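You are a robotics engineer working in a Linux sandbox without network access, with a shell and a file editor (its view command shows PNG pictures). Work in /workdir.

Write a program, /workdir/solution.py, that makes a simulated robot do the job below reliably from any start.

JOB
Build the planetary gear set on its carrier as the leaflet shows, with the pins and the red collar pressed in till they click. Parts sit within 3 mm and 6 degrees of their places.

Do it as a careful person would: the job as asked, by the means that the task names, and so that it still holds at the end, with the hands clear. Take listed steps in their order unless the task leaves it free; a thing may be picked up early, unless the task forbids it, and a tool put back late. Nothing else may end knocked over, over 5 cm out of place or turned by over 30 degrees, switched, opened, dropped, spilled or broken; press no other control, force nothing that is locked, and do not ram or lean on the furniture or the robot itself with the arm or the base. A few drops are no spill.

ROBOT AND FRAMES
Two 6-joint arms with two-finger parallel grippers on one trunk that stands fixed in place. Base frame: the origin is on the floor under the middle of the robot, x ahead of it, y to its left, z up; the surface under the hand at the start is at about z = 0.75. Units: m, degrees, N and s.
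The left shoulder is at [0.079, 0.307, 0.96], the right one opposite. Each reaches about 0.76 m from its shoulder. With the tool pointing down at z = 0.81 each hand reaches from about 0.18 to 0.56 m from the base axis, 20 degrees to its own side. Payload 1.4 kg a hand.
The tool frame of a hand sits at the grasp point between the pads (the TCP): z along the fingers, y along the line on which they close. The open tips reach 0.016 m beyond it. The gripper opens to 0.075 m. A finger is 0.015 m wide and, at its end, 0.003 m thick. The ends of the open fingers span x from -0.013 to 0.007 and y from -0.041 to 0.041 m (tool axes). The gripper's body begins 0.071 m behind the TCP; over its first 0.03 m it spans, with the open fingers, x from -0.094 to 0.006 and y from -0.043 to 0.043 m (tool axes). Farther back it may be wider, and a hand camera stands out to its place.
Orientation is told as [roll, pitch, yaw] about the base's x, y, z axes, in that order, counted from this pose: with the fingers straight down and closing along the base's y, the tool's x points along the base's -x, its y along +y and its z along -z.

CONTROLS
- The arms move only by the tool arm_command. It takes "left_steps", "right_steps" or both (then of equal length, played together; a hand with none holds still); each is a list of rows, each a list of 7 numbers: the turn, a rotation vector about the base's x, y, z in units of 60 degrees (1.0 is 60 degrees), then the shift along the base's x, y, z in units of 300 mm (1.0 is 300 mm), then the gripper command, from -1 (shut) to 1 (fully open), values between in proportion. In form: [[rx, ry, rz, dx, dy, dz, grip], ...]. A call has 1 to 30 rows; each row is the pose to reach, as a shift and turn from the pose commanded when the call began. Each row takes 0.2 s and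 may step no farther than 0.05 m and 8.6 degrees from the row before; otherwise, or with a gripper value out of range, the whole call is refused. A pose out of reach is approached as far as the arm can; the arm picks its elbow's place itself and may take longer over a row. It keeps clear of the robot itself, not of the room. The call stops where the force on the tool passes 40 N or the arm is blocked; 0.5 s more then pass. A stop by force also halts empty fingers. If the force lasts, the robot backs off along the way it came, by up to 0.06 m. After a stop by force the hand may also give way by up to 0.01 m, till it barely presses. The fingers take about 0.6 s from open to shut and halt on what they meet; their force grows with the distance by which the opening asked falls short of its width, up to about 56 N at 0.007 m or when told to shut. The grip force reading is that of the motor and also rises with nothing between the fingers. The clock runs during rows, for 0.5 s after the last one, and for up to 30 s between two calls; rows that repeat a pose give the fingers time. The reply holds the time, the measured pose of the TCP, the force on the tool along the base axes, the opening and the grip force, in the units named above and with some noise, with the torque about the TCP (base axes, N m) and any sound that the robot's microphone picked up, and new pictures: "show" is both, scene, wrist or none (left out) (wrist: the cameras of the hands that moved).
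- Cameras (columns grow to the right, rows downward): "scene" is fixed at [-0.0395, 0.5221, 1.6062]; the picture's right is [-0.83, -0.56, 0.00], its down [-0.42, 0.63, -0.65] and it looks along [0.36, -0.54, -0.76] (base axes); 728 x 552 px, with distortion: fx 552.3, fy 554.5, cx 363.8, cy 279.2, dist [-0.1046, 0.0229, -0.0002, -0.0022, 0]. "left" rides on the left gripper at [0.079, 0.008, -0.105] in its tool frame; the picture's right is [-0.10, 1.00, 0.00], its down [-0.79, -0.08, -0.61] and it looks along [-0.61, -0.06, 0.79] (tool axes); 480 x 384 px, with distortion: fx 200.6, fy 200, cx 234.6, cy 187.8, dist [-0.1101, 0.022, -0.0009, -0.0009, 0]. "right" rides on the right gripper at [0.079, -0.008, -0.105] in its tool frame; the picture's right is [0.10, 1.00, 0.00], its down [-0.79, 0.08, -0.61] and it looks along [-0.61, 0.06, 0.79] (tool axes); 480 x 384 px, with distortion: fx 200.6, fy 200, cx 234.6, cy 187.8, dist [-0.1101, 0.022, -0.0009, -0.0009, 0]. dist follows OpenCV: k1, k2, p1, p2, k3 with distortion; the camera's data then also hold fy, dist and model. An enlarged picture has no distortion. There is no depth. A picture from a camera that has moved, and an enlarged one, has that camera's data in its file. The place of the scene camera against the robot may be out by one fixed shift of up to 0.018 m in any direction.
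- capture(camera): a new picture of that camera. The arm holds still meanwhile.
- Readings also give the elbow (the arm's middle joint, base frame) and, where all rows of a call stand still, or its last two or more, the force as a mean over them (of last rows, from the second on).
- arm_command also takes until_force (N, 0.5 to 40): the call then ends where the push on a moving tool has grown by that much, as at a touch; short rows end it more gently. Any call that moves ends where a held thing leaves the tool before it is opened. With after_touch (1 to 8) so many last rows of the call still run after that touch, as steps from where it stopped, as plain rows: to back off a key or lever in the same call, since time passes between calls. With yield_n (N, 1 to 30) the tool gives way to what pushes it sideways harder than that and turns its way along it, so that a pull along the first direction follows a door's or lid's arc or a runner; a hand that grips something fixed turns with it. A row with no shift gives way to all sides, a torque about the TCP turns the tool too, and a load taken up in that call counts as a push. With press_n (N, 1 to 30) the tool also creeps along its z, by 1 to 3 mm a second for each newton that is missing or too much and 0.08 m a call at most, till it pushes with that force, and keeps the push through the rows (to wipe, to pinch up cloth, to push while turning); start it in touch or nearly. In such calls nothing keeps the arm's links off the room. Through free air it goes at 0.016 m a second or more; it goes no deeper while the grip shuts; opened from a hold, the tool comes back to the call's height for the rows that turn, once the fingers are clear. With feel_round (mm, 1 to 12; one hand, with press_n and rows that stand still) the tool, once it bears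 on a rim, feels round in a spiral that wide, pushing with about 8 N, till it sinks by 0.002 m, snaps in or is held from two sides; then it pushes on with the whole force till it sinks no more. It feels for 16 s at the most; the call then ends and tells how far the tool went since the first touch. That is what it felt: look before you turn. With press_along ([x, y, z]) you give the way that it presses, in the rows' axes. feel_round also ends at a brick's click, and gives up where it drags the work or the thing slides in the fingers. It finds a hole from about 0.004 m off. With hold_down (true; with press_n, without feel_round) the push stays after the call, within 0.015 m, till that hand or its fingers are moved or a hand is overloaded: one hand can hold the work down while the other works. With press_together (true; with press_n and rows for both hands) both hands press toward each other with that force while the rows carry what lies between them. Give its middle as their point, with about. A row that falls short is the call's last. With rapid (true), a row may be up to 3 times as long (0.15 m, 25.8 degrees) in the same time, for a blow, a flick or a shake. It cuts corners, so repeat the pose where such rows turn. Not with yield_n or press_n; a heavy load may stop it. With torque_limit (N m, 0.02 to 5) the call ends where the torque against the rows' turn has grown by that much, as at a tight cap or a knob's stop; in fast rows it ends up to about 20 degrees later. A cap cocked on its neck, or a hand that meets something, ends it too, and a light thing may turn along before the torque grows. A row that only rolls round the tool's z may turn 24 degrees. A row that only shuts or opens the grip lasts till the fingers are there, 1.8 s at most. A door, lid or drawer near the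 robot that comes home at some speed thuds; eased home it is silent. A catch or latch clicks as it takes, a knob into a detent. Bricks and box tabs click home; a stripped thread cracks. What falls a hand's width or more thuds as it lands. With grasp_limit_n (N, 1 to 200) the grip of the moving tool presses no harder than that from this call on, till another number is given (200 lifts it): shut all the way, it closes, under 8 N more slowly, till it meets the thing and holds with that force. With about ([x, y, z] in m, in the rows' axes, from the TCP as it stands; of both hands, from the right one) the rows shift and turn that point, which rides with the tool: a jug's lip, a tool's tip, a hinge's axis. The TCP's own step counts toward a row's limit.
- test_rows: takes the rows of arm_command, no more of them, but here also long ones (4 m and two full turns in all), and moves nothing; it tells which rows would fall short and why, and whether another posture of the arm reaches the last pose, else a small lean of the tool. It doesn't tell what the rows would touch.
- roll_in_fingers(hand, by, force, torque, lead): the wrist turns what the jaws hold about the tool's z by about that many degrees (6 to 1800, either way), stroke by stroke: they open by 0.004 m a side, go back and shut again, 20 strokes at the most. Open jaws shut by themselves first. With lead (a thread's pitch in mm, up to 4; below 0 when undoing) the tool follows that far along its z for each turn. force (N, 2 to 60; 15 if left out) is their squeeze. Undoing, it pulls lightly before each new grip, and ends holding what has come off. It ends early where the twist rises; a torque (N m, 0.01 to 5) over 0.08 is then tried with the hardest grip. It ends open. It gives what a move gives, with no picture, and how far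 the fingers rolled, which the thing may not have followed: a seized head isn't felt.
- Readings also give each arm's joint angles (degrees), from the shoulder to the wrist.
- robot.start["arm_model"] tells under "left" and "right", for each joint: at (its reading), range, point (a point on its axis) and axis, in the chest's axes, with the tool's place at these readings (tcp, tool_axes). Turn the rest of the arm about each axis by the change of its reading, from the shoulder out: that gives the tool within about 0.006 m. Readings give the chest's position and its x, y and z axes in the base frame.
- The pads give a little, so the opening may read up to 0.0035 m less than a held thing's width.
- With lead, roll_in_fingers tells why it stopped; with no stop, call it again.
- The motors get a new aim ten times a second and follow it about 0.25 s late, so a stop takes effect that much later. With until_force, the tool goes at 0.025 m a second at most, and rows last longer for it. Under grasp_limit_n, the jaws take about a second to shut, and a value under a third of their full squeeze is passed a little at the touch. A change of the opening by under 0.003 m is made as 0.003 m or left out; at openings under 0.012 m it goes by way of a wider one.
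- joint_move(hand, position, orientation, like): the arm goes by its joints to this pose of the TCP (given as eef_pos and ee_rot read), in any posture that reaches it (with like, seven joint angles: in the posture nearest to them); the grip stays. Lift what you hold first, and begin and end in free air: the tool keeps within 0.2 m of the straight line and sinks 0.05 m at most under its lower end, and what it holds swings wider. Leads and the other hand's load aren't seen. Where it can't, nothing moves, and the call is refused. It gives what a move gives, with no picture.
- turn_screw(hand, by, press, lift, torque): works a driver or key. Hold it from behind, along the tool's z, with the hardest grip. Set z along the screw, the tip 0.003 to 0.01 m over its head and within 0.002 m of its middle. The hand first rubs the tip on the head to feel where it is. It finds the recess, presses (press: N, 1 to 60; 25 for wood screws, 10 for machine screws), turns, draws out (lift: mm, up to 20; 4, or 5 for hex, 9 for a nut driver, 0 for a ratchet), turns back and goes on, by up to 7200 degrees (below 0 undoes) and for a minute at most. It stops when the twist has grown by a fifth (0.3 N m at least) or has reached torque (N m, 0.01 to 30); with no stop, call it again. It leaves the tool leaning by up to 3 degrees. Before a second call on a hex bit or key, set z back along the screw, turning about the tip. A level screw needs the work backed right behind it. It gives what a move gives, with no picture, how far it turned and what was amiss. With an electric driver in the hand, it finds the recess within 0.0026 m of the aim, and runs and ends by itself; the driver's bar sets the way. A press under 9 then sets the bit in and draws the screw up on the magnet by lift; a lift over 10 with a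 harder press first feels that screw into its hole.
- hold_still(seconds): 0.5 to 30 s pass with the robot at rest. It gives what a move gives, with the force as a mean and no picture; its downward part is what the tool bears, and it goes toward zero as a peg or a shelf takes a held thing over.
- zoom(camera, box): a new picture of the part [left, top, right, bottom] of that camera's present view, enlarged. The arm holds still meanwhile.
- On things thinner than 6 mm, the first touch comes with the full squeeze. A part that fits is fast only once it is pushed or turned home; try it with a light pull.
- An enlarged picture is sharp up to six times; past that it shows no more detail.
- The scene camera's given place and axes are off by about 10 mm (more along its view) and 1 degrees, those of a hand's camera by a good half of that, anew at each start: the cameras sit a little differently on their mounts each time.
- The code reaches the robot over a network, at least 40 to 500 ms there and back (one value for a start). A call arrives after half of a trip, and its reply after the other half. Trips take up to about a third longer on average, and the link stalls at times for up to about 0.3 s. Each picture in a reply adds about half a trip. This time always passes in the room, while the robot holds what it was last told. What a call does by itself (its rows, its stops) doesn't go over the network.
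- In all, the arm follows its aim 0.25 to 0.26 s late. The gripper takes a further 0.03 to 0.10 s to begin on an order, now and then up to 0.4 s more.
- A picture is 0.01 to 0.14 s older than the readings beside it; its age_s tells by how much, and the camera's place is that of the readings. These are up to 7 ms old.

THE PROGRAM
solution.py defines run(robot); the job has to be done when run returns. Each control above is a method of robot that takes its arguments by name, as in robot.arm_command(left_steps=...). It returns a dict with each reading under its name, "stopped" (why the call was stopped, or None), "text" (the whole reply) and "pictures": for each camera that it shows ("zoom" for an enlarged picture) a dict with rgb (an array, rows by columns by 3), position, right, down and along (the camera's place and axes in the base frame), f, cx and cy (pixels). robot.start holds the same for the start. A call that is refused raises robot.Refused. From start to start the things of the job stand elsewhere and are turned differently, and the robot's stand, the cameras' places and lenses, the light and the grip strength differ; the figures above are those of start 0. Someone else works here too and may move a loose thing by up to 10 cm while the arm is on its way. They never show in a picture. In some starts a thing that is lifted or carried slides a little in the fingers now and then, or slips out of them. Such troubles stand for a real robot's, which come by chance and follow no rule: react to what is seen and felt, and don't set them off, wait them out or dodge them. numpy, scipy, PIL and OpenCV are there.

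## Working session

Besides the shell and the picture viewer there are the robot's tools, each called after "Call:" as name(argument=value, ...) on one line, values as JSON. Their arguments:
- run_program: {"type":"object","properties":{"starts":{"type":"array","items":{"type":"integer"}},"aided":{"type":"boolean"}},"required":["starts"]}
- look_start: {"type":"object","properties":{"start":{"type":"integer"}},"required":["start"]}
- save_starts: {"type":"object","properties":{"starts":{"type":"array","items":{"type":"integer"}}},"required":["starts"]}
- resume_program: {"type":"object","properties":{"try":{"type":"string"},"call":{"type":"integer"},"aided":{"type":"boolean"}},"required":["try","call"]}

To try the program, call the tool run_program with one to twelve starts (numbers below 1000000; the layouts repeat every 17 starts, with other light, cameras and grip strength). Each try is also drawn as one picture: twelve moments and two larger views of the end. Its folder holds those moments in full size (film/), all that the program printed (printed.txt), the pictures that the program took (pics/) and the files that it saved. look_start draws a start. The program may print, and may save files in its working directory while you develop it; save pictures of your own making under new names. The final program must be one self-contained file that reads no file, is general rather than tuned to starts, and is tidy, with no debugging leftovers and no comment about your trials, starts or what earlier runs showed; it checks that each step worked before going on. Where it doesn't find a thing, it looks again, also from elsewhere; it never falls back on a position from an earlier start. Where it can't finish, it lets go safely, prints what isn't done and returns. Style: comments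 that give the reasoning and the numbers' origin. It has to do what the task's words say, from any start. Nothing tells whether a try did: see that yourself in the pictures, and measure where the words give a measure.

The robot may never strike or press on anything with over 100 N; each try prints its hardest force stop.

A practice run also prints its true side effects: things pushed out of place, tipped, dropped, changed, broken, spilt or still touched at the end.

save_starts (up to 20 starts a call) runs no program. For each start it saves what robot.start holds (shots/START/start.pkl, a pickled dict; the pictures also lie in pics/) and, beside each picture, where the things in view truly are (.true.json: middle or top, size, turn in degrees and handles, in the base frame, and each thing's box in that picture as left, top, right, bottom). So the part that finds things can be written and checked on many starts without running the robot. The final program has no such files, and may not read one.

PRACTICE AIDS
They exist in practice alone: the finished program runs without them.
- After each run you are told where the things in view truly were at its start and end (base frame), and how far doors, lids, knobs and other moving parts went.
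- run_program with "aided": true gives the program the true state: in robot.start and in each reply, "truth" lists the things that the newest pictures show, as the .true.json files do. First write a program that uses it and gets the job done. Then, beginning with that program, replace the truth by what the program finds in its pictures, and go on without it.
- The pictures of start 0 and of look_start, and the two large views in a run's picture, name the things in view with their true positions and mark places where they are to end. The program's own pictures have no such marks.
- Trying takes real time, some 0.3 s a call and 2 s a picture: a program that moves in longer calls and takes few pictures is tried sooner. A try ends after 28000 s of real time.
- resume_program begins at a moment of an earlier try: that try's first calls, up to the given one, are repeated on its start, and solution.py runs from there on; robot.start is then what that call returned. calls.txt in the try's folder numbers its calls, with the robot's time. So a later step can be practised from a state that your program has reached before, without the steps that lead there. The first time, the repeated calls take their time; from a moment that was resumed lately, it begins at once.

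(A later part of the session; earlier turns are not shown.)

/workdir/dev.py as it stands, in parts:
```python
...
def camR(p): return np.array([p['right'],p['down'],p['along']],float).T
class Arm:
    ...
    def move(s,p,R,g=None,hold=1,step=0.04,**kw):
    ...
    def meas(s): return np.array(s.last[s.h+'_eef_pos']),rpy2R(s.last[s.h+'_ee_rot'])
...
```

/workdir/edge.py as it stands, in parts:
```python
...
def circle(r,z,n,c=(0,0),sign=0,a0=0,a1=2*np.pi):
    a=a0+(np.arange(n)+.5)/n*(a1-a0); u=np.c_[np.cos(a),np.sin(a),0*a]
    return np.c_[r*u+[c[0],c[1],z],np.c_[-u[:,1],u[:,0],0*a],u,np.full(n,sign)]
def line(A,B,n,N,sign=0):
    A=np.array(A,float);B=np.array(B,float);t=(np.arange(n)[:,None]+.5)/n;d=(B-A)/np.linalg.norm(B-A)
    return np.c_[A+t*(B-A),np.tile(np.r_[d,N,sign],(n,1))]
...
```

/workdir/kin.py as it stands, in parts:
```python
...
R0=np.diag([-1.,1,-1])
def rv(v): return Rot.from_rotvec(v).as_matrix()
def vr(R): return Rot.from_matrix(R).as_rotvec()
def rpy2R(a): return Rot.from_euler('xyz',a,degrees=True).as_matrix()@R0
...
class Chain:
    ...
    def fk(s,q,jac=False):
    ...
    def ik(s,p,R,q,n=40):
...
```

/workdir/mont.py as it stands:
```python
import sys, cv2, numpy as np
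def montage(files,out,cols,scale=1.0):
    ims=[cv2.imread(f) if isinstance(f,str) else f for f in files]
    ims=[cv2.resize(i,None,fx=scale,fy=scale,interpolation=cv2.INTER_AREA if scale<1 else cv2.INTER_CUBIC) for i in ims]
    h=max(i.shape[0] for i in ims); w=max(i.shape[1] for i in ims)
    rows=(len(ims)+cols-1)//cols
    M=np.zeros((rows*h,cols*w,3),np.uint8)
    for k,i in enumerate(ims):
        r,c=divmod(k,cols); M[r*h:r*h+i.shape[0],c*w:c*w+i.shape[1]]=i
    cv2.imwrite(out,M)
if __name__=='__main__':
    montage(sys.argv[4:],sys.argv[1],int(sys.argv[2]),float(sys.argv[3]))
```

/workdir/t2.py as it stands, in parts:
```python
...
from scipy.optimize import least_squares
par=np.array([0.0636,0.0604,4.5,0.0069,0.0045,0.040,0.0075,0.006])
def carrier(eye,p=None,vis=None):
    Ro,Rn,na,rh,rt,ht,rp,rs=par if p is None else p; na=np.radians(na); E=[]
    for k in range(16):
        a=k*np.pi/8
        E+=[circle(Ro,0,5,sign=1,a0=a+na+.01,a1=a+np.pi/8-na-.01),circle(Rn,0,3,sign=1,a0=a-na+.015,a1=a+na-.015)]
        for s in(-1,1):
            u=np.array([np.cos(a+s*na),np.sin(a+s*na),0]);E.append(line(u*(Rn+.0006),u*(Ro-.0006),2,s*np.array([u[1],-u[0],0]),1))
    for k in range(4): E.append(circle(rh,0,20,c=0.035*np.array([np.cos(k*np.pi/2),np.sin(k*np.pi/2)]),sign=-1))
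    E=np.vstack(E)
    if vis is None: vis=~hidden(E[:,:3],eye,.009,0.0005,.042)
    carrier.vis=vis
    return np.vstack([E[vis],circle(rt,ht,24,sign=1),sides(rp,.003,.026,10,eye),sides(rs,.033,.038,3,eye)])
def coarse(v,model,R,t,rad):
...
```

View /workdir/v/a.png

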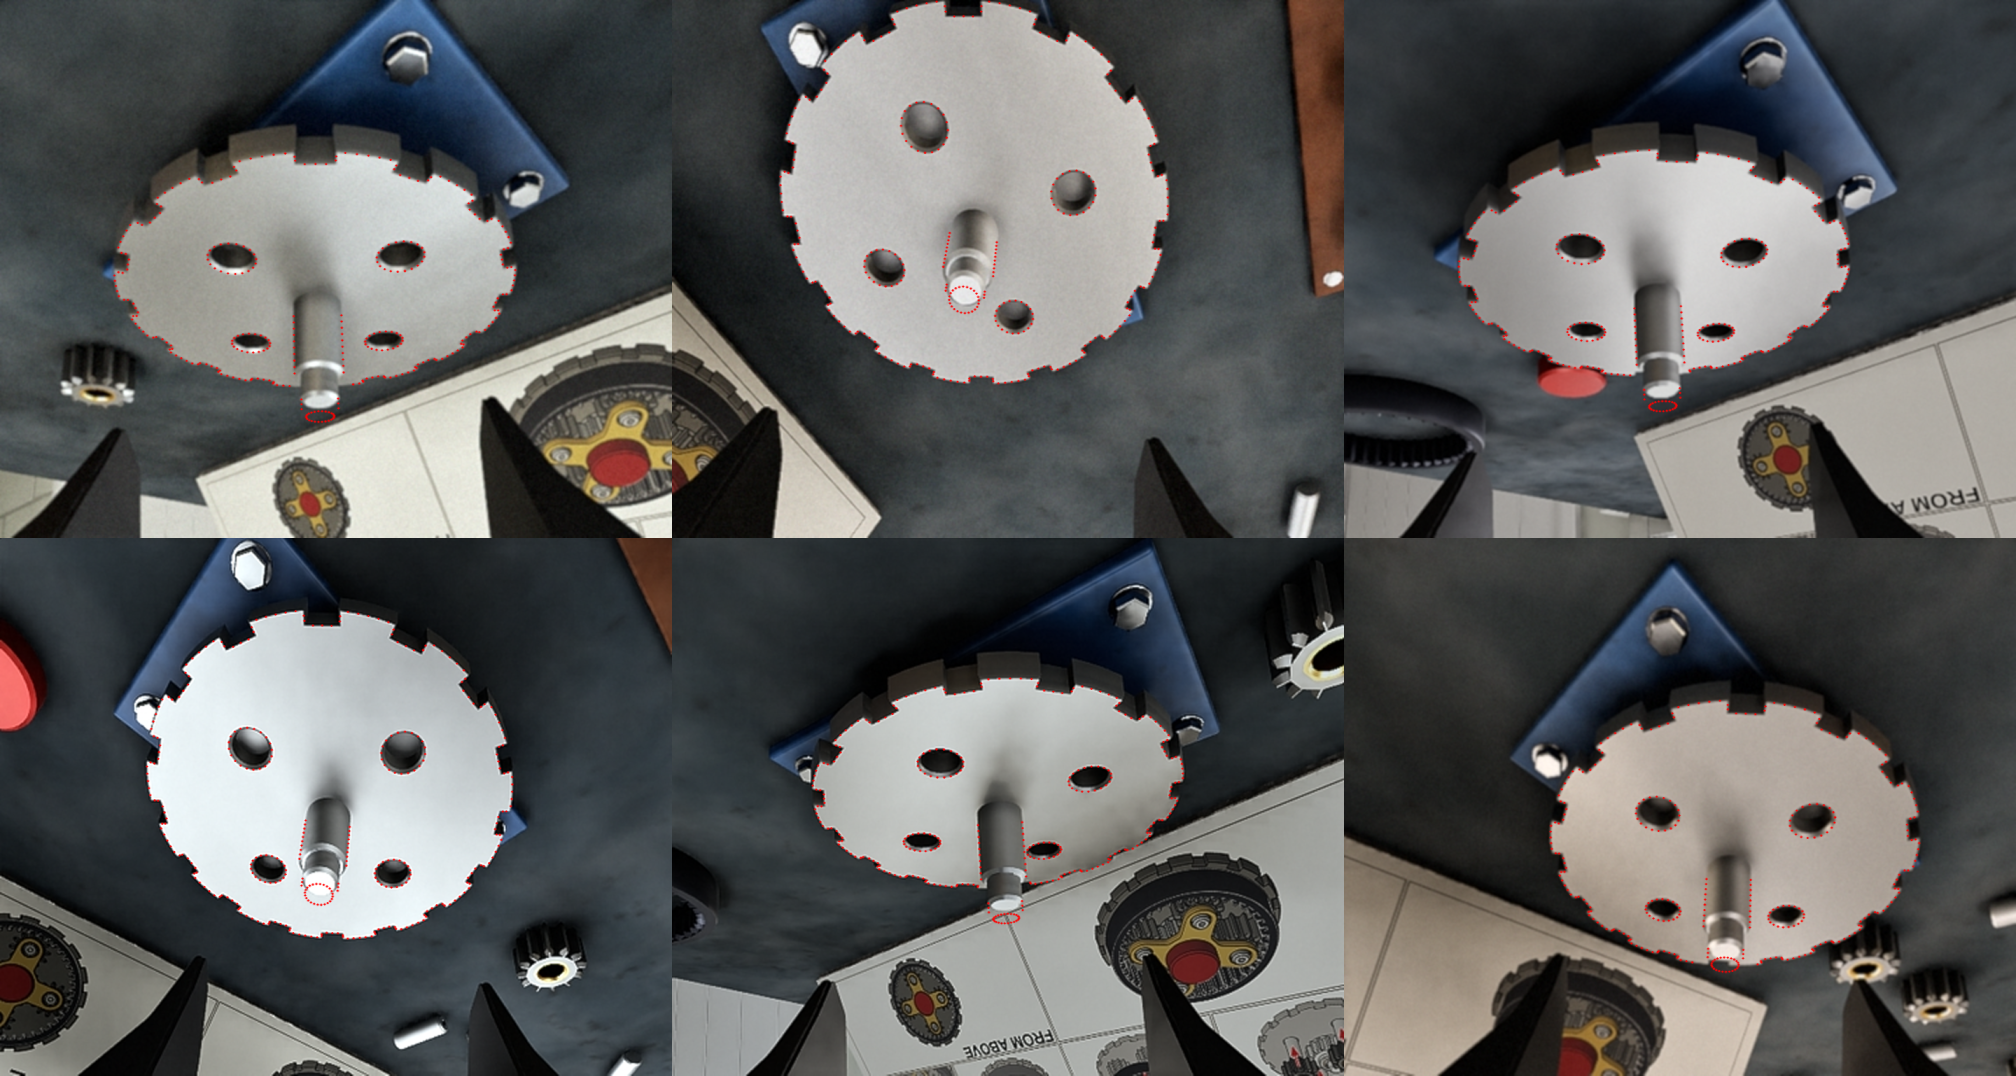

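```bash
cd /workdir; sed -i 's/par=np.array(\[0.0636,0.0604,4.5,0.0069,0.0045,0.040,0.0075,0.006\])/par=np.array([0.0636,0.060,4.47,0.007,0.0045,0.0352,0.008,0.006])/; s/sides(rp,.003,.026,10,eye),sides(rs,.033,.038,3,eye)/sides(rp,.003,.022,10,eye),sides(rs,.028,.033,3,eye)/; s/0.777\]/0.782]/; s/0.0005,.042/0.0005,.036/' t2.py; python3 t2.py | head -3
cat > t3.py <<'E'
import pickle,numpy as np
from dev import *
from scipy.optimize import least_squares
F=pickle.load(open('fits.pkl','rb'))
for f in sorted(set(x[3] for x in F)):
  D=pickle.load(open(f,'rb'));c=np.r_[D['c'][:2],0.782]
  for h in('left','right'):
    A=Arm(None,h,D['start']);rows=[]
    for R,t,l,g in F:
        if g!=f or l['h']!=h:continue
        Rc=R.T;pc=c-Rc@t; Rr=camR(l['pic']);pr=l['pic']['position']
        p=np.array(l['read'][h+'_eef_pos']);Rt=rpy2R(l['read'][h+'_ee_rot'])
        q0=np.radians(np.array(l['read'][h+'_joint angles'])[[0,1,3,4,5,6]]);q,e=A.C.ik(p,Rt,q0);qc,_=A.C.ik(*l['cmd'],q0)
        rows.append((q,pc,Rc,pr,Rr,qc))
        if f.endswith('10/log.pkl'):print(h,np.degrees(q).round(0),'q-qc',np.degrees(q-qc).round(1),'dp',(1000*(pc-pr)).round(1),'dR(tool)',np.degrees(Rt.T@vr(Rc@Rr.T)).round(2))
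    def res(x,reg=True):
        o=[]
        for q,pc,Rc,pr,Rr,qc in rows:
            p0,R0_=A.C.fk(q);p1,R1=A.C.fk(q+x[:6]);cp=R0_.T@(pr-p0)+x[6:9];cR=rv(x[9:12])@R0_.T@Rr
            Rm=R1@cR;pm=p1+R1@cp
            o+=list((Rm.T@(c-pm)-Rc.T@(c-pc))*1000)+list(np.degrees(vr(Rc@Rm.T))*3)
        return np.r_[o,x[:6]/0.04*.3,x[6:9]/.005*.3,x[9:]/.01*.3] if reg else np.array(o).reshape(-1,6)
    x=least_squares(res,np.zeros(12)).x;r=res(x,False)
    print(f,h,'dq',np.degrees(x[:6]).round(2),'cam',(x[6:9]*1e3).round(1),np.degrees(x[9:]).round(2),'rms',r[:,:3].std(0).round(2),(r[:,3:].std(0)/3).round(2))
E
python3 t3.py
```

```text
[0.06359 0.06001 4.47225 0.00702 0.00476 0.03483 0.00794 0.00597] 0.12997018314928707
[0.06359 0.06001 4.47234 0.00703 0.0048  0.03477 0.00793 0.00595] 0.12113068106365228
[0.06359 0.06001 4.47245 0.00703 0.00481 0.03476 0.00792 0.00594] 0.11844239651775675
left [40. 56. 46. 63. 90.  0.] q-qc [-0.2 -0.9  1.3 -0.8 -0.4  0.1] dp [14.7  1.5 -8.7] dR(tool) [ 1.05  2.33 -1.53]
left [40. 35. 87. 29. 90.  0.] q-qc [-0.1  0.9 -1.1  0.9  0.   0. ] dp [15.3  1.6 -6.8] dR(tool) [ 1.02  2.38 -1.35]
left [ 40.  22. 111.   8.  90.   0.] q-qc [ 0.   0.4 -0.1  0.1  0.1  0.1] dp [14.9  0.4 -5.1] dR(tool) [ 1.06  2.37 -1.14]
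left [ 44.  38.  81.  35. 106.  31.] q-qc [-0.2 -0.4  0.3 -0.2 -0.2 -0.5] dp [16.8  9.2 -5.8] dR(tool) [-0.24  2.75 -0.75]
left [40. 57. 44. 64. 90.  1.] q-qc [ 0.1 -0.1 -0.1  0.   0.3  0.4] dp [14.2  0.6 -8.5] dR(tool) [ 1.04  2.4  -1.35]
left [ 35.  38.  82.  35.  74. -30.] q-qc [ 0.1  0.6 -0.5  0.6  0.3  0.5] dp [ 9.  -5.8 -7.9] dR(tool) [ 1.91  1.25 -1.92]
left [40. 56. 45. 63. 90.  0.] q-qc [-0.1 -0.7  1.  -0.6 -0.1 -0.1] dp [15.   1.9 -8.8] dR(tool) [ 1.11  2.28 -1.54]
left [40. 40. 55. 69. 90.  0.] q-qc [ 0.   0.6 -0.8  0.  -0.1  0. ] dp [14.3 -0.3 -8.5] dR(tool) [ 1.1   2.28 -1.38]
left [40. 56. 45. 64. 90.  0.] q-qc [-0.1 -0.7  0.7  0.2 -0.2 -0.2] dp [15.1  1.9 -8.9] dR(tool) [ 1.11  2.33 -1.51]
runs/005_start10/log.pkl left dq [-1.03  0.47  0.13  1.4  -1.43  0.24] cam [-12.8   5.4  10.8] [ 0.04  0.33 -0.17] rms [0.63 0.66 0.26] [0.07 0.09 0.1 ]
right [34. 44. 67. 54. 90.  0.] q-qc [-0.  -0.5  0.7  0.  -0.1  0.1] dp [-13.5  16.4   0.2] dR(tool) [ 0.17 -3.99  2.63]
right [34. 28. 99. 23. 90.  1.] q-qc [-0.1  0.6 -0.7  0.3 -0.2  0.3] dp [-13.6  15.9   4. ] dR(tool) [ 0.11 -4.    2.35]
right [ 34.  15. 120.   5.  90.   0.] q-qc [-0.1  0.4 -0.6  0.5  0.   0.2] dp [-14.1  15.5   6.5] dR(tool) [ 0.12 -4.04  2.25]
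right [ 29.  29.  95.  29.  74. -31.] q-qc [ 0.2 -0.5  0.7 -0.7  0.3  0.2] dp [-19.   11.6   5.3] dR(tool) [ 1.89 -3.12  1.21]
right [ 33.  46.  53.  71.  85. -30.] q-qc [-0.3 -0.7  0.7 -0.5 -0.2 -0.2] dp [-20.1  12.5   0. ] dR(tool) [ 2.05 -3.3   2.36]
right [ 35.  51.  51.  73.  82. -59.] q-qc [-0.1 -0.4  0.3 -0.2  0.2  0.4] dp [-23.3   5.4   1.8] dR(tool) [ 3.2  -1.76  2.28]
right [34. 45. 66. 54. 90.  0.] q-qc [ 0.1  0.3 -0.1  0.2 -0.1 -0.2] dp [-14.   17.   -0.2] dR(tool) [ 0.12 -3.97  2.42]
right [ 39.  31.  94.  31. 107.  31.] q-qc [-0.1  0.3 -0.2  0.3 -0.2 -0.1] dp [-7.  18.7  3.6] dR(tool) [-1.72 -3.57  3.4 ]
right [35. 46. 52. 72. 95. 30.] q-qc [ 0.3 -0.7 -0.  -0.2  0.4  0.3] dp [-7.7 19.1 -0.5] dR(tool) [-1.82 -3.78  2.84]
right [34. 52. 49. 73. 99. 59.] q-qc [ 0.2 -0.5  0.4 -0.3  0.  -0.1] dp [-1.2 15.7  1.6] dR(tool) [-3.22 -2.55  3.04]
right [34. 45. 66. 54. 90.  1.] q-qc [-0.1  0.5 -0.5  0.4  0.2  0.3] dp [-13.4  16.5  -0. ] dR(tool) [ 0.24 -3.98  2.62]
right [34. 30. 72. 63. 90. -0.] q-qc [-0.1  0.5 -0.4 -0.3  0.1  0.1] dp [-13.9  18.2   0.6] dR(tool) [ 0.19 -4.1   2.56]
right [34. 44. 67. 54. 90.  0.] q-qc [-0.1 -0.6  0.6  0.4  0.1  0.1] dp [-13.6  16.8   0. ] dR(tool) [ 0.23 -4.01  2.6 ]
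runs/005_start10/log.pkl right dq [ 0.96 -2.89  3.31 -3.56  0.42  3.48] cam [0.6 8.7 1.3] [ 0.11 -0.8  -0.12] rms [1.37 3.01 0.69] [0.29 0.15 0.16]
runs/005_start13/log.pkl left dq [-0.18  0.25 -0.21  0.45 -0.4   0.49] cam [-0.7  5.9  6.1] [-0.42 -0.18 -0.26] rms [0.98 0.27 0.33] [0.06 0.06 0.14]
runs/005_start13/log.pkl right dq [ 1.13 -0.83  1.11 -2.35  1.22 -0.41] cam [11.   2.5 -5.1] [ 0.93 -0.63 -0.25] rms [1.23 1.41 0.28] [0.24 0.11 0.1 ]
runs/005_start4/log.pkl left dq [ 0.46 -1.14  1.61 -1.72  0.35  1.3 ] cam [ 6.7  5.3 -1.8] [-0.32 -0.72 -0.09] rms [1.11 1.43 0.43] [0.17 0.09 0.13]
runs/005_start4/log.pkl right dq [-0.61  1.56 -0.4   1.96  0.72 -2.09] cam [-6.5 -6.5 -2.4] [0.08 0.35 0.07] rms [0.82 1.15 0.27] [0.08 0.15 0.11]
```

```bash
cd /workdir; cat > t4.py <<'E'
import pickle,numpy as np,sys
from dev import *
from scipy.optimize import least_squares
F=pickle.load(open('fits.pkl','rb'))
sets=[]
for f in sorted(set(x[3] for x in F)):
  D=pickle.load(open(f,'rb'));c=np.r_[D['c'][:2],0.782]
  for h in('left','right'):
    A=Arm(None,h,D['start']);rows=[];prev=None
    for R,t,l,g in F:
        if g!=f or l['h']!=h:continue
        Rc=R.T;pc=c-Rc@t; Rr=camR(l['pic']);pr=l['pic']['position']
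        p=np.array(l['read'][h+'_eef_pos']);Rt=rpy2R(l['read'][h+'_ee_rot'])
        q0=np.radians(np.array(l['read'][h+'_joint angles'])[[0,1,3,4,5,6]]);q,e=A.C.ik(p,Rt,q0);qc,_=A.C.ik(*l['cmd'],q0)
        rows.append((q,pc,Rc,pr,Rr,qc))
    sets.append((f,h,A,c,rows))
def model(name,A,q,qc,x):
    p0,R0_=A.C.fk(q)
    if name=='joint+shift': p1,R1=A.C.fk(q+x[:6]);return p1+x[6:9]*.2,R1
    if name=='rotTCP': p1,R1=A.C.fk(q+x[:6]);return p0+x[6:9]*.2,R1
    if name=='rotTCPbase': return p0+x[6:9]*.2,rv(x[:3])@R0_
    if name=='rotTCPyaw': Y=rv(A.C.ax[0]*q[0]);return p0+Y@x[6:9]*.2,rv(Y@x[:3])@R0_
    if name=='joint+fric': p1,R1=A.C.fk(q+x[:6]+x[9:15]*(q-qc)*20);return p1+x[6:9]*.2,R1
    if name=='rotTCP+fric': p1,R1=A.C.fk(q+x[9:15]*(q-qc)*20);return p1+x[6:9]*.2,A.C.fk(q+x[:6]+x[9:15]*(q-qc)*20)[1]
for name in ('joint+shift','rotTCP','rotTCPbase','rotTCPyaw','joint+fric','rotTCP+fric'):
  print(name)
  for f,h,A,c,rows in sets:
    def res(x,reg=True):
        o=[]
        for q,pc,Rc,pr,Rr,qc in rows:
            p0,R0_=A.C.fk(q);p1,R1=model(name,A,q,qc,x[6:]);cp=R0_.T@(pr-p0)+x[:3];cR=rv(x[3:6])@R0_.T@Rr
            Rm=R1@cR;pm=p1+R1@cp
            o+=list((Rm.T@(c-pm)-Rc.T@(c-pc))*1000)+list(np.degrees(vr(Rc@Rm.T))*3)
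        return np.r_[o,x[6:]/0.04*.3,x[:3]/.005*.3,x[3:6]/.01*.3] if reg else np.array(o).reshape(-1,6)
    x=least_squares(res,np.zeros(21)).x;r=res(x,False)
    print('  dq',np.degrees(x[6:12]).round(1),'sh',(x[12:15]*200).round(1),'cam',(x[:3]*1e3).round(1),np.degrees(x[3:6]).round(1),'rms',r[:,:3].std(0).round(2),(r[:,3:].std(0)/3).round(2),(x[15:]*20).round(2) if 'fric' in name else '')
E
python3 t4.py
```

```text
joint+shift
  dq [-0.8  0.1  0.7  1.5 -1.5  0.4] sh [ 4.5 -0.9  1.4] cam [-10.3   5.2  11.9] [-0.1  0.  -0.2] rms [0.65 0.18 0.14] [0.07 0.06 0.1 ] 
  dq [-0.5  0.2  0.6 -4.6  0.4  2.1] sh [-20.4   2.3   9.5] cam [-2.   7.9  0.6] [-0.4 -0.3 -0.1] rms [0.62 0.43 0.31] [0.04 0.05 0.17] 
  dq [-0.6 -0.   0.9 -0.2 -0.4  0.1] sh [-0.6 -4.5  7.3] cam [ 0.9  6.3 10.8] [-0.3 -0.3 -0.2] rms [0.79 0.3  0.25] [0.07 0.07 0.14] 
  dq [-0.3  0.   0.3 -3.   1.6 -1.8] sh [-16.2   6.7   2.2] cam [ 7.6 -0.2 -4.3] [-0.  -0.1 -0.2] rms [0.86 0.39 0.19] [0.08 0.07 0.11] 
  dq [-0.8 -0.2  1.5 -2.9  0.4  0. ] sh [-10.6  -7.9   9.8] cam [6.1 5.9 1.6] [ 0.1 -0.4 -0.2] rms [0.73 0.46 0.34] [0.08 0.08 0.13] 
  dq [-0.9 -0.1  1.   2.6  0.7 -2.3] sh [ 4.9  7.5 -1.8] cam [-1.8 -6.8  1.1] [-0.1 -0.   0. ] rms [0.62 0.4  0.15] [0.05 0.08 0.11] 
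rotTCP
  dq [-0.3  0.8  0.8  0.8 -1.6  1. ] sh [ 0.1  6.8 -5.6] cam [-9.3  4.2 10.4] [-0.3 -0.2 -0. ] rms [1.04 1.08 0.56] [0.1  0.06 0.1 ] 
  dq [-0.6 -1.4 -1.4 -1.4  0.5  1.7] sh [-5.1  5.4  3.5] cam [-5.8 10.2 -3.6] [-0.4  0.1  0.3] rms [0.93 2.27 1.29] [0.17 0.11 0.17] 
  dq [-0.4  0.2  0.2  0.2 -0.4  0.5] sh [-0.6  0.6  0.3] cam [0.3 6.  7.5] [-0.3 -0.3 -0.1] rms [0.98 0.36 0.28] [0.05 0.05 0.14] 
  dq [-0.3 -1.1 -1.1 -1.1  1.8 -1.9] sh [-5.5  6.1 -0.5] cam [ 2.2 -1.9 -7.5] [-0.2  0.4 -0.1] rms [1.16 1.05 0.6 ] [0.1  0.11 0.11] 
  dq [-0.5 -0.6 -0.6 -0.6  0.4 -0. ] sh [-1.7 -2.9 -2.2] cam [ 3.   4.7 -6.5] [ 0.  -0.2 -0.5] rms [1.17 1.11 0.71] [0.11 0.06 0.13] 
  dq [ 0.2  1.2  1.2  1.2  0.8 -1.3] sh [ -0.8 -10.9 -12. ] cam [-3.7 -7.5 -0. ] [ 0.4 -0.1  0. ] rms [0.78 1.22 0.37] [0.09 0.02 0.11] 
rotTCPbase
  dq [ 1.   2.9  0.4 -0.  -0.   0. ] sh [-0.4  6.3 -5.5] cam [-8.6  5.2 11. ] [ 0.3 -0.6 -0.6] rms [1.06 1.11 0.57] [0.07 0.15 0.23] 
  dq [ 2.  -3.8 -0.7 -0.  -0.  -0. ] sh [-5.1  5.5  3. ] cam [-6.3 12.4 -4.2] [-0.4  0.3  2. ] rms [0.95 2.25 1.28] [0.2  0.12 0.11] 
  dq [0.1 0.7 0.4 0.  0.  0. ] sh [-0.6  0.5  0.3] cam [0.4 5.7 7.6] [-0.3 -0.3 -0.5] rms [0.99 0.37 0.29] [0.06 0.06 0.16] 
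  dq [ 1.2 -3.7 -0.3  0.  -0.   0. ] sh [-5.   5.7 -0.8] cam [ 1.  -2.2 -8.6] [ 0.3  0.9 -1.4] rms [1.22 1.06 0.62] [0.09 0.16 0.17] 
  dq [-0.5 -1.9  0.5 -0.   0.   0. ] sh [-1.7 -2.9 -2.4] cam [ 2.8  4.5 -6.8] [ 0.  -0.1 -0.6] rms [1.14 1.1  0.7 ] [0.13 0.06 0.11] 
  dq [-3.3  2.5  0.6  0.  -0.  -0. ] sh [ -0.9 -10.9 -12.4] cam [-3.3 -7.8  0.2] [ 0.6 -0.5 -0.5] rms [0.7  1.27 0.39] [0.11 0.03 0.09] 
rotTCPyaw
  dq [-1.   2.5  0.3 -0.   0.  -0. ] sh [-4.2  4.1 -5.8] cam [-9.2  5.7 10.2] [ 0.3 -0.2 -0.7] rms [1.   1.08 0.56] [0.06 0.13 0.23] 
  dq [-0.5 -4.2 -0.7 -0.  -0.   0. ] sh [-1.1  7.2  3.3] cam [-5.9 12.7 -3.8] [-0.4  0.1  2. ] rms [0.95 2.28 1.31] [0.18 0.11 0.12] 
  dq [-0.3  0.6  0.4 -0.   0.  -0. ] sh [-0.9  0.   0.2] cam [0.3 5.7 7.5] [-0.3 -0.3 -0.5] rms [0.97 0.36 0.28] [0.06 0.05 0.16] 
  dq [-1.3 -3.2 -0.3 -0.   0.  -0. ] sh [-0.   6.7 -0.7] cam [ 2.3 -1.2 -8. ] [ 0.4  0.4 -1.5] rms [1.18 1.1  0.62] [0.09 0.14 0.15] 
  dq [ 0.4 -1.8  0.5  0.  -0.  -0. ] sh [-0.2 -3.2 -2.2] cam [ 3.   4.4 -6.5] [ 0.  -0.2 -0.6] rms [1.19 1.1  0.72] [0.12 0.06 0.11] 
  dq [-0.8  3.6  0.7 -0.   0.  -0. ] sh [ -6.9  -7.  -11.5] cam [-2.9 -8.5 -0. ] [ 0.8 -0.  -0.5] rms [0.68 1.18 0.35] [0.1  0.01 0.09] 
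joint+fric
  dq [-0.4  0.4  0.2  1.6 -1.6  0.7] sh [ 6.6  1.6 -0.5] cam [-10.    4.8   9.6] [-0.3  0.1 -0.2] rms [0.29 0.08 0.15] [0.04 0.04 0.07] [0.91 0.03 0.04 0.06 0.29 0.15]
  dq [-0.6  0.5 -0.2 -4.1  0.4  2. ] sh [-21.5   2.    4.3] cam [-3.4  8.1 -3. ] [-0.4 -0.3 -0.1] rms [0.44 0.33 0.23] [0.05 0.05 0.15] [0.54 0.03 0.02 0.01 0.1  0.08]
  dq [-0.3  0.4 -0.2  0.5 -0.4  0.4] sh [-0.5 -1.2  1.3] cam [-0.7  6.1  6.3] [-0.4 -0.4 -0.2] rms [0.59 0.18 0.15] [0.07 0.06 0.08] [0.72 0.06 0.02 0.06 0.42 0.15]
  dq [-0.   0.4 -0.4 -2.7  1.7 -1.6] sh [-16.8   3.8   0.2] cam [ 6.2 -0.2 -5.7] [-0.1  0.  -0.1] rms [0.66 0.21 0.17] [0.08 0.05 0.12] [ 0.28  0.09  0.02  0.06 -0.41 -0.06]
  dq [-0.7 -0.1  1.  -2.5  0.4  0.2] sh [-10.5  -6.2   4.7] cam [ 4.5  5.7 -1.7] [ 0.  -0.4 -0.1] rms [0.53 0.29 0.25] [0.06 0.06 0.1 ] [ 0.51 -0.01 -0.02  0.03  0.14  0.09]
  dq [-0.5 -0.1  1.4  2.3  0.9 -1.9] sh [ 6.6  3.6 -0.6] cam [-3.6 -6.6  1.7] [ 0.  -0.1  0.1] rms [0.2  0.21 0.07] [0.05 0.03 0.14] [-0.71  0.27  0.39  0.32  0.25 -0.1 ]
rotTCP+fric
  dq [-0.3  0.8  0.8  0.8 -1.8  1. ] sh [ 0.8  5.6 -5.6] cam [-8.1  3.7  9.8] [-0.6 -0.1 -0. ] rms [0.53 0.77 0.39] [0.09 0.06 0.07] [1.38 0.17 0.18 0.18 0.5  0.29]
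  dq [-0.6 -1.4 -1.4 -1.4  0.4  1.7] sh [-4.9  5.4  1.8] cam [-6.3 10.4 -5.3] [-0.4  0.1  0.2] rms [0.82 1.99 1.13] [0.14 0.12 0.15] [ 0.65 -0.31 -0.07  0.11  0.19  0.06]
  dq [-0.3  0.2  0.2  0.2 -0.4  0.5] sh [-1.1  0.8 -0.6] cam [-0.5  5.8  7. ] [-0.5 -0.4 -0.1] rms [0.58 0.26 0.18] [0.08 0.05 0.08] [0.75 0.08 0.05 0.11 0.44 0.16]
  dq [-0.  -1.  -1.  -1.   1.5 -1.6] sh [-4.2  7.5 -1. ] cam [ 3.9 -1.3 -9.3] [ 0.2  0.2 -0.1] rms [0.77 0.83 0.37] [0.06 0.14 0.12] [ 0.23 -0.24 -0.04  0.07 -0.46 -0.05]
  dq [-0.3 -0.6 -0.6 -0.6  0.4  0.3] sh [-2.1 -2.7 -4.1] cam [ 1.9  4.7 -8.1] [-0.  -0.3 -0.4] rms [0.81 0.93 0.52] [0.08 0.07 0.11] [ 0.71 -0.1  -0.04  0.04  0.22  0.13]
  dq [-0.   1.2  1.2  1.2  0.8 -1.5] sh [ -2.5 -12.8  -7.5] cam [-3.2 -7.7  5.9] [ 0.3 -0.1  0. ] rms [0.26 0.4  0.14] [0.06 0.1  0.13] [-0.68  0.28  0.06  0.14  0.15 -0.08]
```

```bash
cd /workdir
cat > solution.py <<'E'
import sys; sys.path.insert(0,'/workdir')
from dev import *
def run(robot):
    L=Arm(robot,'left');R=Arm(robot,'right')
    R.move([0.3,-0.4,0.98],R0)
    L.move([0.48,0.12,0.87],rpy2R([0,-25,-20]))
    q0,_=L.C.ik(L.p,L.R,L.q); log=[]
    def go(qs,tag,**kw):
        rows=[]
        for q in qs:
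            p,Rm=L.C.fk(q); rows.append([float(x) for x in np.r_[vr(Rm@L.R.T)/np.radians(60),(p-L.p)/.3,1]])
        r=robot.arm_command(left_steps=rows,**kw);L.p,L.R=p,Rm;L.last=r
        qm,_=L.C.ik(*L.meas(),q);log.append((tag,np.degrees(q-q0),np.degrees(qm-q0),r['left_ft_force'],r['time_s']))
    q=q0.copy()
    for d in [1]*22+[-1]*34:
        q=q+d*np.radians(0.1);go([q],'ramp')
    for n in (1,3,8,20):
        for a in (3,3,-3,-3,1.5,1.5,-1.5,-1.5):
            d=np.radians(a)*np.array([1,-1,1,-1,1,1])*.7
            go([q+d*k/n for k in range(1,n+1)],'n%d'%n);q=q+d
    for k in range(3):
        r=robot.hold_still(seconds=3);L.last=r;qm,_=L.C.ik(*L.meas(),q);log.append(('hold',np.degrees(q-q0),np.degrees(qm-q0),r['left_ft_force'],r['time_s']))
    pickle.dump(log,open('log.pkl','wb'))
E
cat > plot.py <<'E'
import cv2,numpy as np
def plot(series,w=500,h=330,title=''):
    im=np.full((h,w,3),255,np.uint8);X=np.concatenate([s[0] for s in series]);Y=np.concatenate([s[1] for s in series])
    x0,x1,y0,y1=X.min(),X.max()+1e-9,Y.min(),Y.max()+1e-9
    f=lambda x,y:(int(45+(x-x0)/(x1-x0)*(w-55)),int(h-20-(y-y0)/(y1-y0)*(h-40)))
    for y in np.linspace(y0,y1,6): cv2.line(im,f(x0,y),f(x1,y),(220,)*3);cv2.putText(im,'%.2f'%y,(0,f(x0,y)[1]+4),0,.38,0)
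    for x in np.linspace(x0,x1,6): cv2.putText(im,'%.1f'%x,(f(x,y0)[0]-12,h-4),0,.38,0)
    for s,c in zip(series,[(255,0,0),(0,0,255),(0,150,0),(0,150,200),(200,0,200),(0,0,0)]*5):
        P=[f(x,y) for x,y in zip(s[0],s[1])]
        if len(s)<3:cv2.polylines(im,[np.array(P)],False,c,1,16)
        for p in P:cv2.circle(im,p,2,c,-1)
    cv2.putText(im,title,(50,14),0,.5,0);return im
E
```

```text
(no output)
```

Call:
run_program(starts=[4,13])

```text
start 4: the program ran to its end; ended at 137 s after 93 calls; force stops 0; side effects: none; picture: runs/006_start4/film.png
truly, at the start (base frame, m): needle thrust bearing middle [0.345, 0.012, 0.764], turned -89.0 degrees; centre gear middle [0.348, -0.1, 0.761], turned 60.0 degrees; planet pinion middle [0.667, 0.331, 0.76], turned 5.0 degrees; planet pinion middle [0.497, 0.393, 0.76], turned -19.0 degrees; planet pinion middle [0.515, 0.179, 0.76], turned -156.0 degrees; planet pinion middle [0.506, 0.242, 0.76], turned 31.0 degrees; ring gear middle [0.482, -0.155, 0.76], turned 2.0 degrees; star plate middle [0.355, 0.106, 0.764], turned -45.0 degrees; pinion pin middle [0.546, 0.327, 0.756], turned -6.0 degrees; pinion pin middle [0.441, 0.196, 0.756], turned 169.0 degrees; pinion pin middle [0.315, 0.24, 0.756], turned 144.0 degrees; pinion pin middle [0.503, 0.451, 0.756], turned 104.0 degrees; lock collar middle [0.37, -0.207, 0.756], turned -96.0 degrees; planet carrier middle [0.51, 0.07, 0.786], turned -90.0 degrees; bore plug middle [0.36, 0.504, 0.76], turned -90.0 degrees; bore plug middle [0.36, 0.556, 0.76], turned -90.0 degrees
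truly, at the end (base frame, m): needle thrust bearing middle [0.345, 0.012, 0.764], turned -89.0 degrees; centre gear middle [0.348, -0.1, 0.761], turned 60.0 degrees; planet pinion middle [0.667, 0.331, 0.76], turned 5.0 degrees; planet pinion middle [0.497, 0.393, 0.76], turned -19.0 degrees; planet pinion middle [0.515, 0.179, 0.76], turned -156.0 degrees; planet pinion middle [0.506, 0.242, 0.76], turned 31.0 degrees; ring gear middle [0.482, -0.155, 0.76], turned 2.0 degrees; star plate middle [0.355, 0.106, 0.764], turned -45.0 degrees; pinion pin middle [0.546, 0.327, 0.756], turned -6.0 degrees; pinion pin middle [0.441, 0.196, 0.756], turned 169.0 degrees; pinion pin middle [0.315, 0.24, 0.756], turned 144.0 degrees; pinion pin middle [0.503, 0.451, 0.756], turned 104.0 degrees; lock collar middle [0.37, -0.207, 0.756], turned -96.0 degrees; planet carrier middle [0.51, 0.07, 0.786], turned -90.0 degrees; leaflet middle [0.73, 0.016, 0.883], turned -78.0 degrees; bore plug middle [0.36, 0.504, 0.76], turned -90.0 degrees

start 13: the program ran to its end; ended at 136 s after 93 calls; force stops 0; side effects: none; picture: runs/006_start13/film.png
truly, at the start (base frame, m): needle thrust bearing middle [0.304, -0.048, 0.764], turned -86.0 degrees; centre gear middle [0.289, -0.229, 0.761], turned -78.0 degrees; planet pinion middle [0.386, 0.366, 0.76], turned 65.0 degrees; planet pinion middle [0.259, 0.327, 0.76], turned -87.0 degrees; planet pinion middle [0.45, 0.165, 0.76], turned 80.0 degrees; planet pinion middle [0.265, 0.265, 0.76], turned 178.0 degrees; ring gear middle [0.485, -0.223, 0.76], turned -159.0 degrees; star plate middle [0.305, 0.056, 0.764], turned -45.0 degrees; pinion pin middle [0.247, 0.165, 0.756], turned -65.0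 degrees; pinion pin middle [0.525, 0.224, 0.756], turned -95.0 degrees; pinion pin middle [0.472, 0.309, 0.756], turned 45.0 degrees; pinion pin middle [0.548, 0.183, 0.756], turned 176.0 degrees; lock collar middle [0.52, -0.089, 0.756], turned 104.0 degrees; planet carrier middle [0.46, 0.02, 0.786], turned -90.0 degrees; bore plug middle [0.31, 0.454, 0.76], turned -90.0 degrees; bore plug middle [0.31, 0.506, 0.76], turned -90.0 degrees
truly, at the end (base frame, m): needle thrust bearing middle [0.304, -0.048, 0.764], turned -86.0 degrees; centre gear middle [0.289, -0.229, 0.761], turned -78.0 degrees; planet pinion middle [0.386, 0.366, 0.76], turned 65.0 degrees; planet pinion middle [0.259, 0.327, 0.76], turned -87.0 degrees; planet pinion middle [0.45, 0.165, 0.76], turned 80.0 degrees; planet pinion middle [0.265, 0.265, 0.76], turned 178.0 degrees; ring gear middle [0.485, -0.223, 0.76], turned -159.0 degrees; star plate middle [0.305, 0.056, 0.764], turned -45.0 degrees; pinion pin middle [0.247, 0.165, 0.756], turned -65.0 degrees; pinion pin middle [0.525, 0.224, 0.756], turned -95.0 degrees; pinion pin middle [0.472, 0.309, 0.756], turned 45.0 degrees; pinion pin middle [0.548, 0.183, 0.756], turned 176.0 degrees; lock collar middle [0.52, -0.089, 0.756], turned 104.0 degrees; planet carrier middle [0.46, 0.02, 0.786], turned -90.0 degrees; leaflet middle [0.707, 0.077, 0.883], turned -87.0 degrees; bore plug middle [0.31, 0.454, 0.76], turned -90.0 degrees
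```

```bash
cd /workdir; cat > t5.py <<'E'
import pickle,glob,numpy as np
from plot import plot
from mont import montage
ims=[]
for f in sorted(glob.glob('runs/006*/log.pkl')):
    L=pickle.load(open(f,'rb'));C=np.array([l[1] for l in L]);M=np.array([l[2] for l in L]);n=np.arange(len(L))
    for j in range(6): ims.append(plot([(n,C[:,j]),(n,M[:,j])],640,260,'j%d'%(j+1)))
    print(np.round((M-C)[56:,1],1).tolist());print(np.round((M-C)[56:,2],1).tolist())
montage(ims,'v/a.png',3)
E
python3 t5.py
```

```text
[0.4, 0.4, -0.4, -0.7, 0.4, 0.6, -0.4, -0.5, 0.5, 0.4, -0.4, -0.5, 0.4, 0.4, -0.5, -0.7, 0.6, 0.4, -0.4, -0.3, 0.3, 0.7, -0.4, -0.4, 0.6, 0.3, -0.4, -0.6, 0.3, 0.9, -0.3, -0.4, -0.4, -0.4, -0.4]
[-0.2, -0.3, 0.4, 0.8, -0.4, -0.5, 0.5, 0.3, -0.3, -0.3, 0.2, 0.5, -0.2, -0.1, 0.5, 0.8, -0.5, -0.4, 0.5, 0.4, -0.2, -0.6, 0.5, 0.3, -0.3, -0.1, 0.3, 0.6, 0.1, -0.6, 0.4, 0.4, 0.4, 0.4, 0.4]
[0.6, 0.6, -0.5, -0.5, 0.6, 0.4, -0.4, -0.5, 0.5, 0.4, -0.7, -0.4, 0.4, 0.3, -0.5, -0.6, 0.5, 0.6, -0.4, -0.3, 0.4, 0.2, -0.4, -0.4, 0.3, 0.5, -0.7, -0.5, 0.4, 0.5, -0.3, -0.5, -0.4, -0.4, -0.4]
[-0.7, -0.3, 0.5, 0.7, -0.4, -0.1, 0.4, 0.7, -0.3, -0.2, 0.8, 0.4, -0.3, 0.1, 0.6, 1.0, -0.4, -0.5, 0.4, 0.3, -0.2, 0.1, 0.4, 0.5, 0.0, -0.3, 0.8, 0.4, -0.0, -0.4, 0.1, 0.6, 0.6, 0.5, 0.5]
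```

View /workdir/v/a.png

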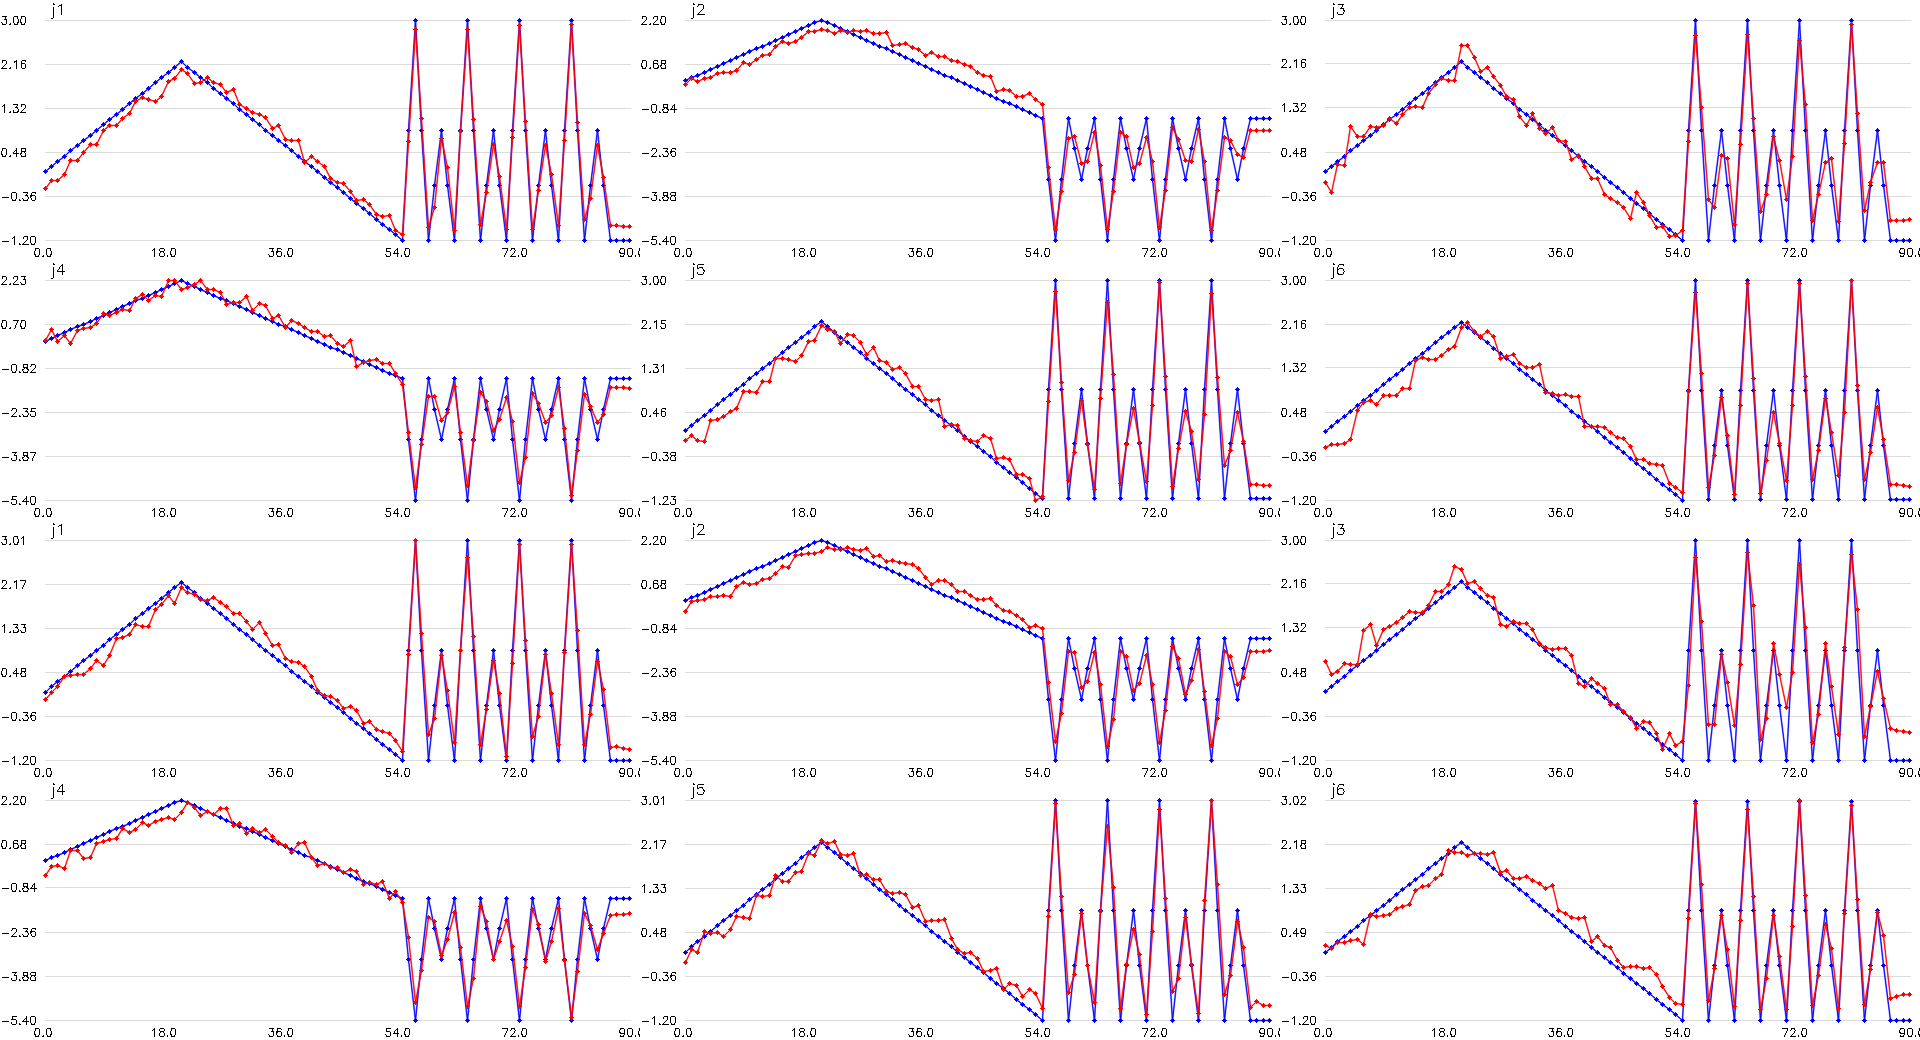

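```bash
cd /workdir; cat > t5.py <<'E'
import pickle,glob,numpy as np
from plot import plot
from mont import montage
from dev import *
ims=[]
for f in sorted(glob.glob('runs/006*/log.pkl')):
    s=int(f.split('start')[1].split('/')[0]);C_=Chain(pickle.load(open(f'shots/{s}/start.pkl','rb')),'left')
    q0,_=C_.ik(np.array([0.48,0.12,0.87]),rpy2R([0,-25,-20]),C_.q0)
    L=pickle.load(open(f,'rb'));n=np.arange(len(L))
    E=np.array([1000*(C_.fk(q0+np.radians(l[2]))[0]-C_.fk(q0+np.radians(l[1]))[0]) for l in L]);Fo=np.array([l[3] for l in L])
    Y=rv([0,0,q0[0]]);E=E@Y.T;Fo=Fo@Y.T
    for j in range(3): ims.append(plot([(n,E[:,j]),(n,Fo[:,j])],640,300,'radial tangential z'.split()[j]+' err mm (blue) force (red)'))
montage(ims,'v/a.png',3)
E
python3 t5.py
```

```text
(no output)
```

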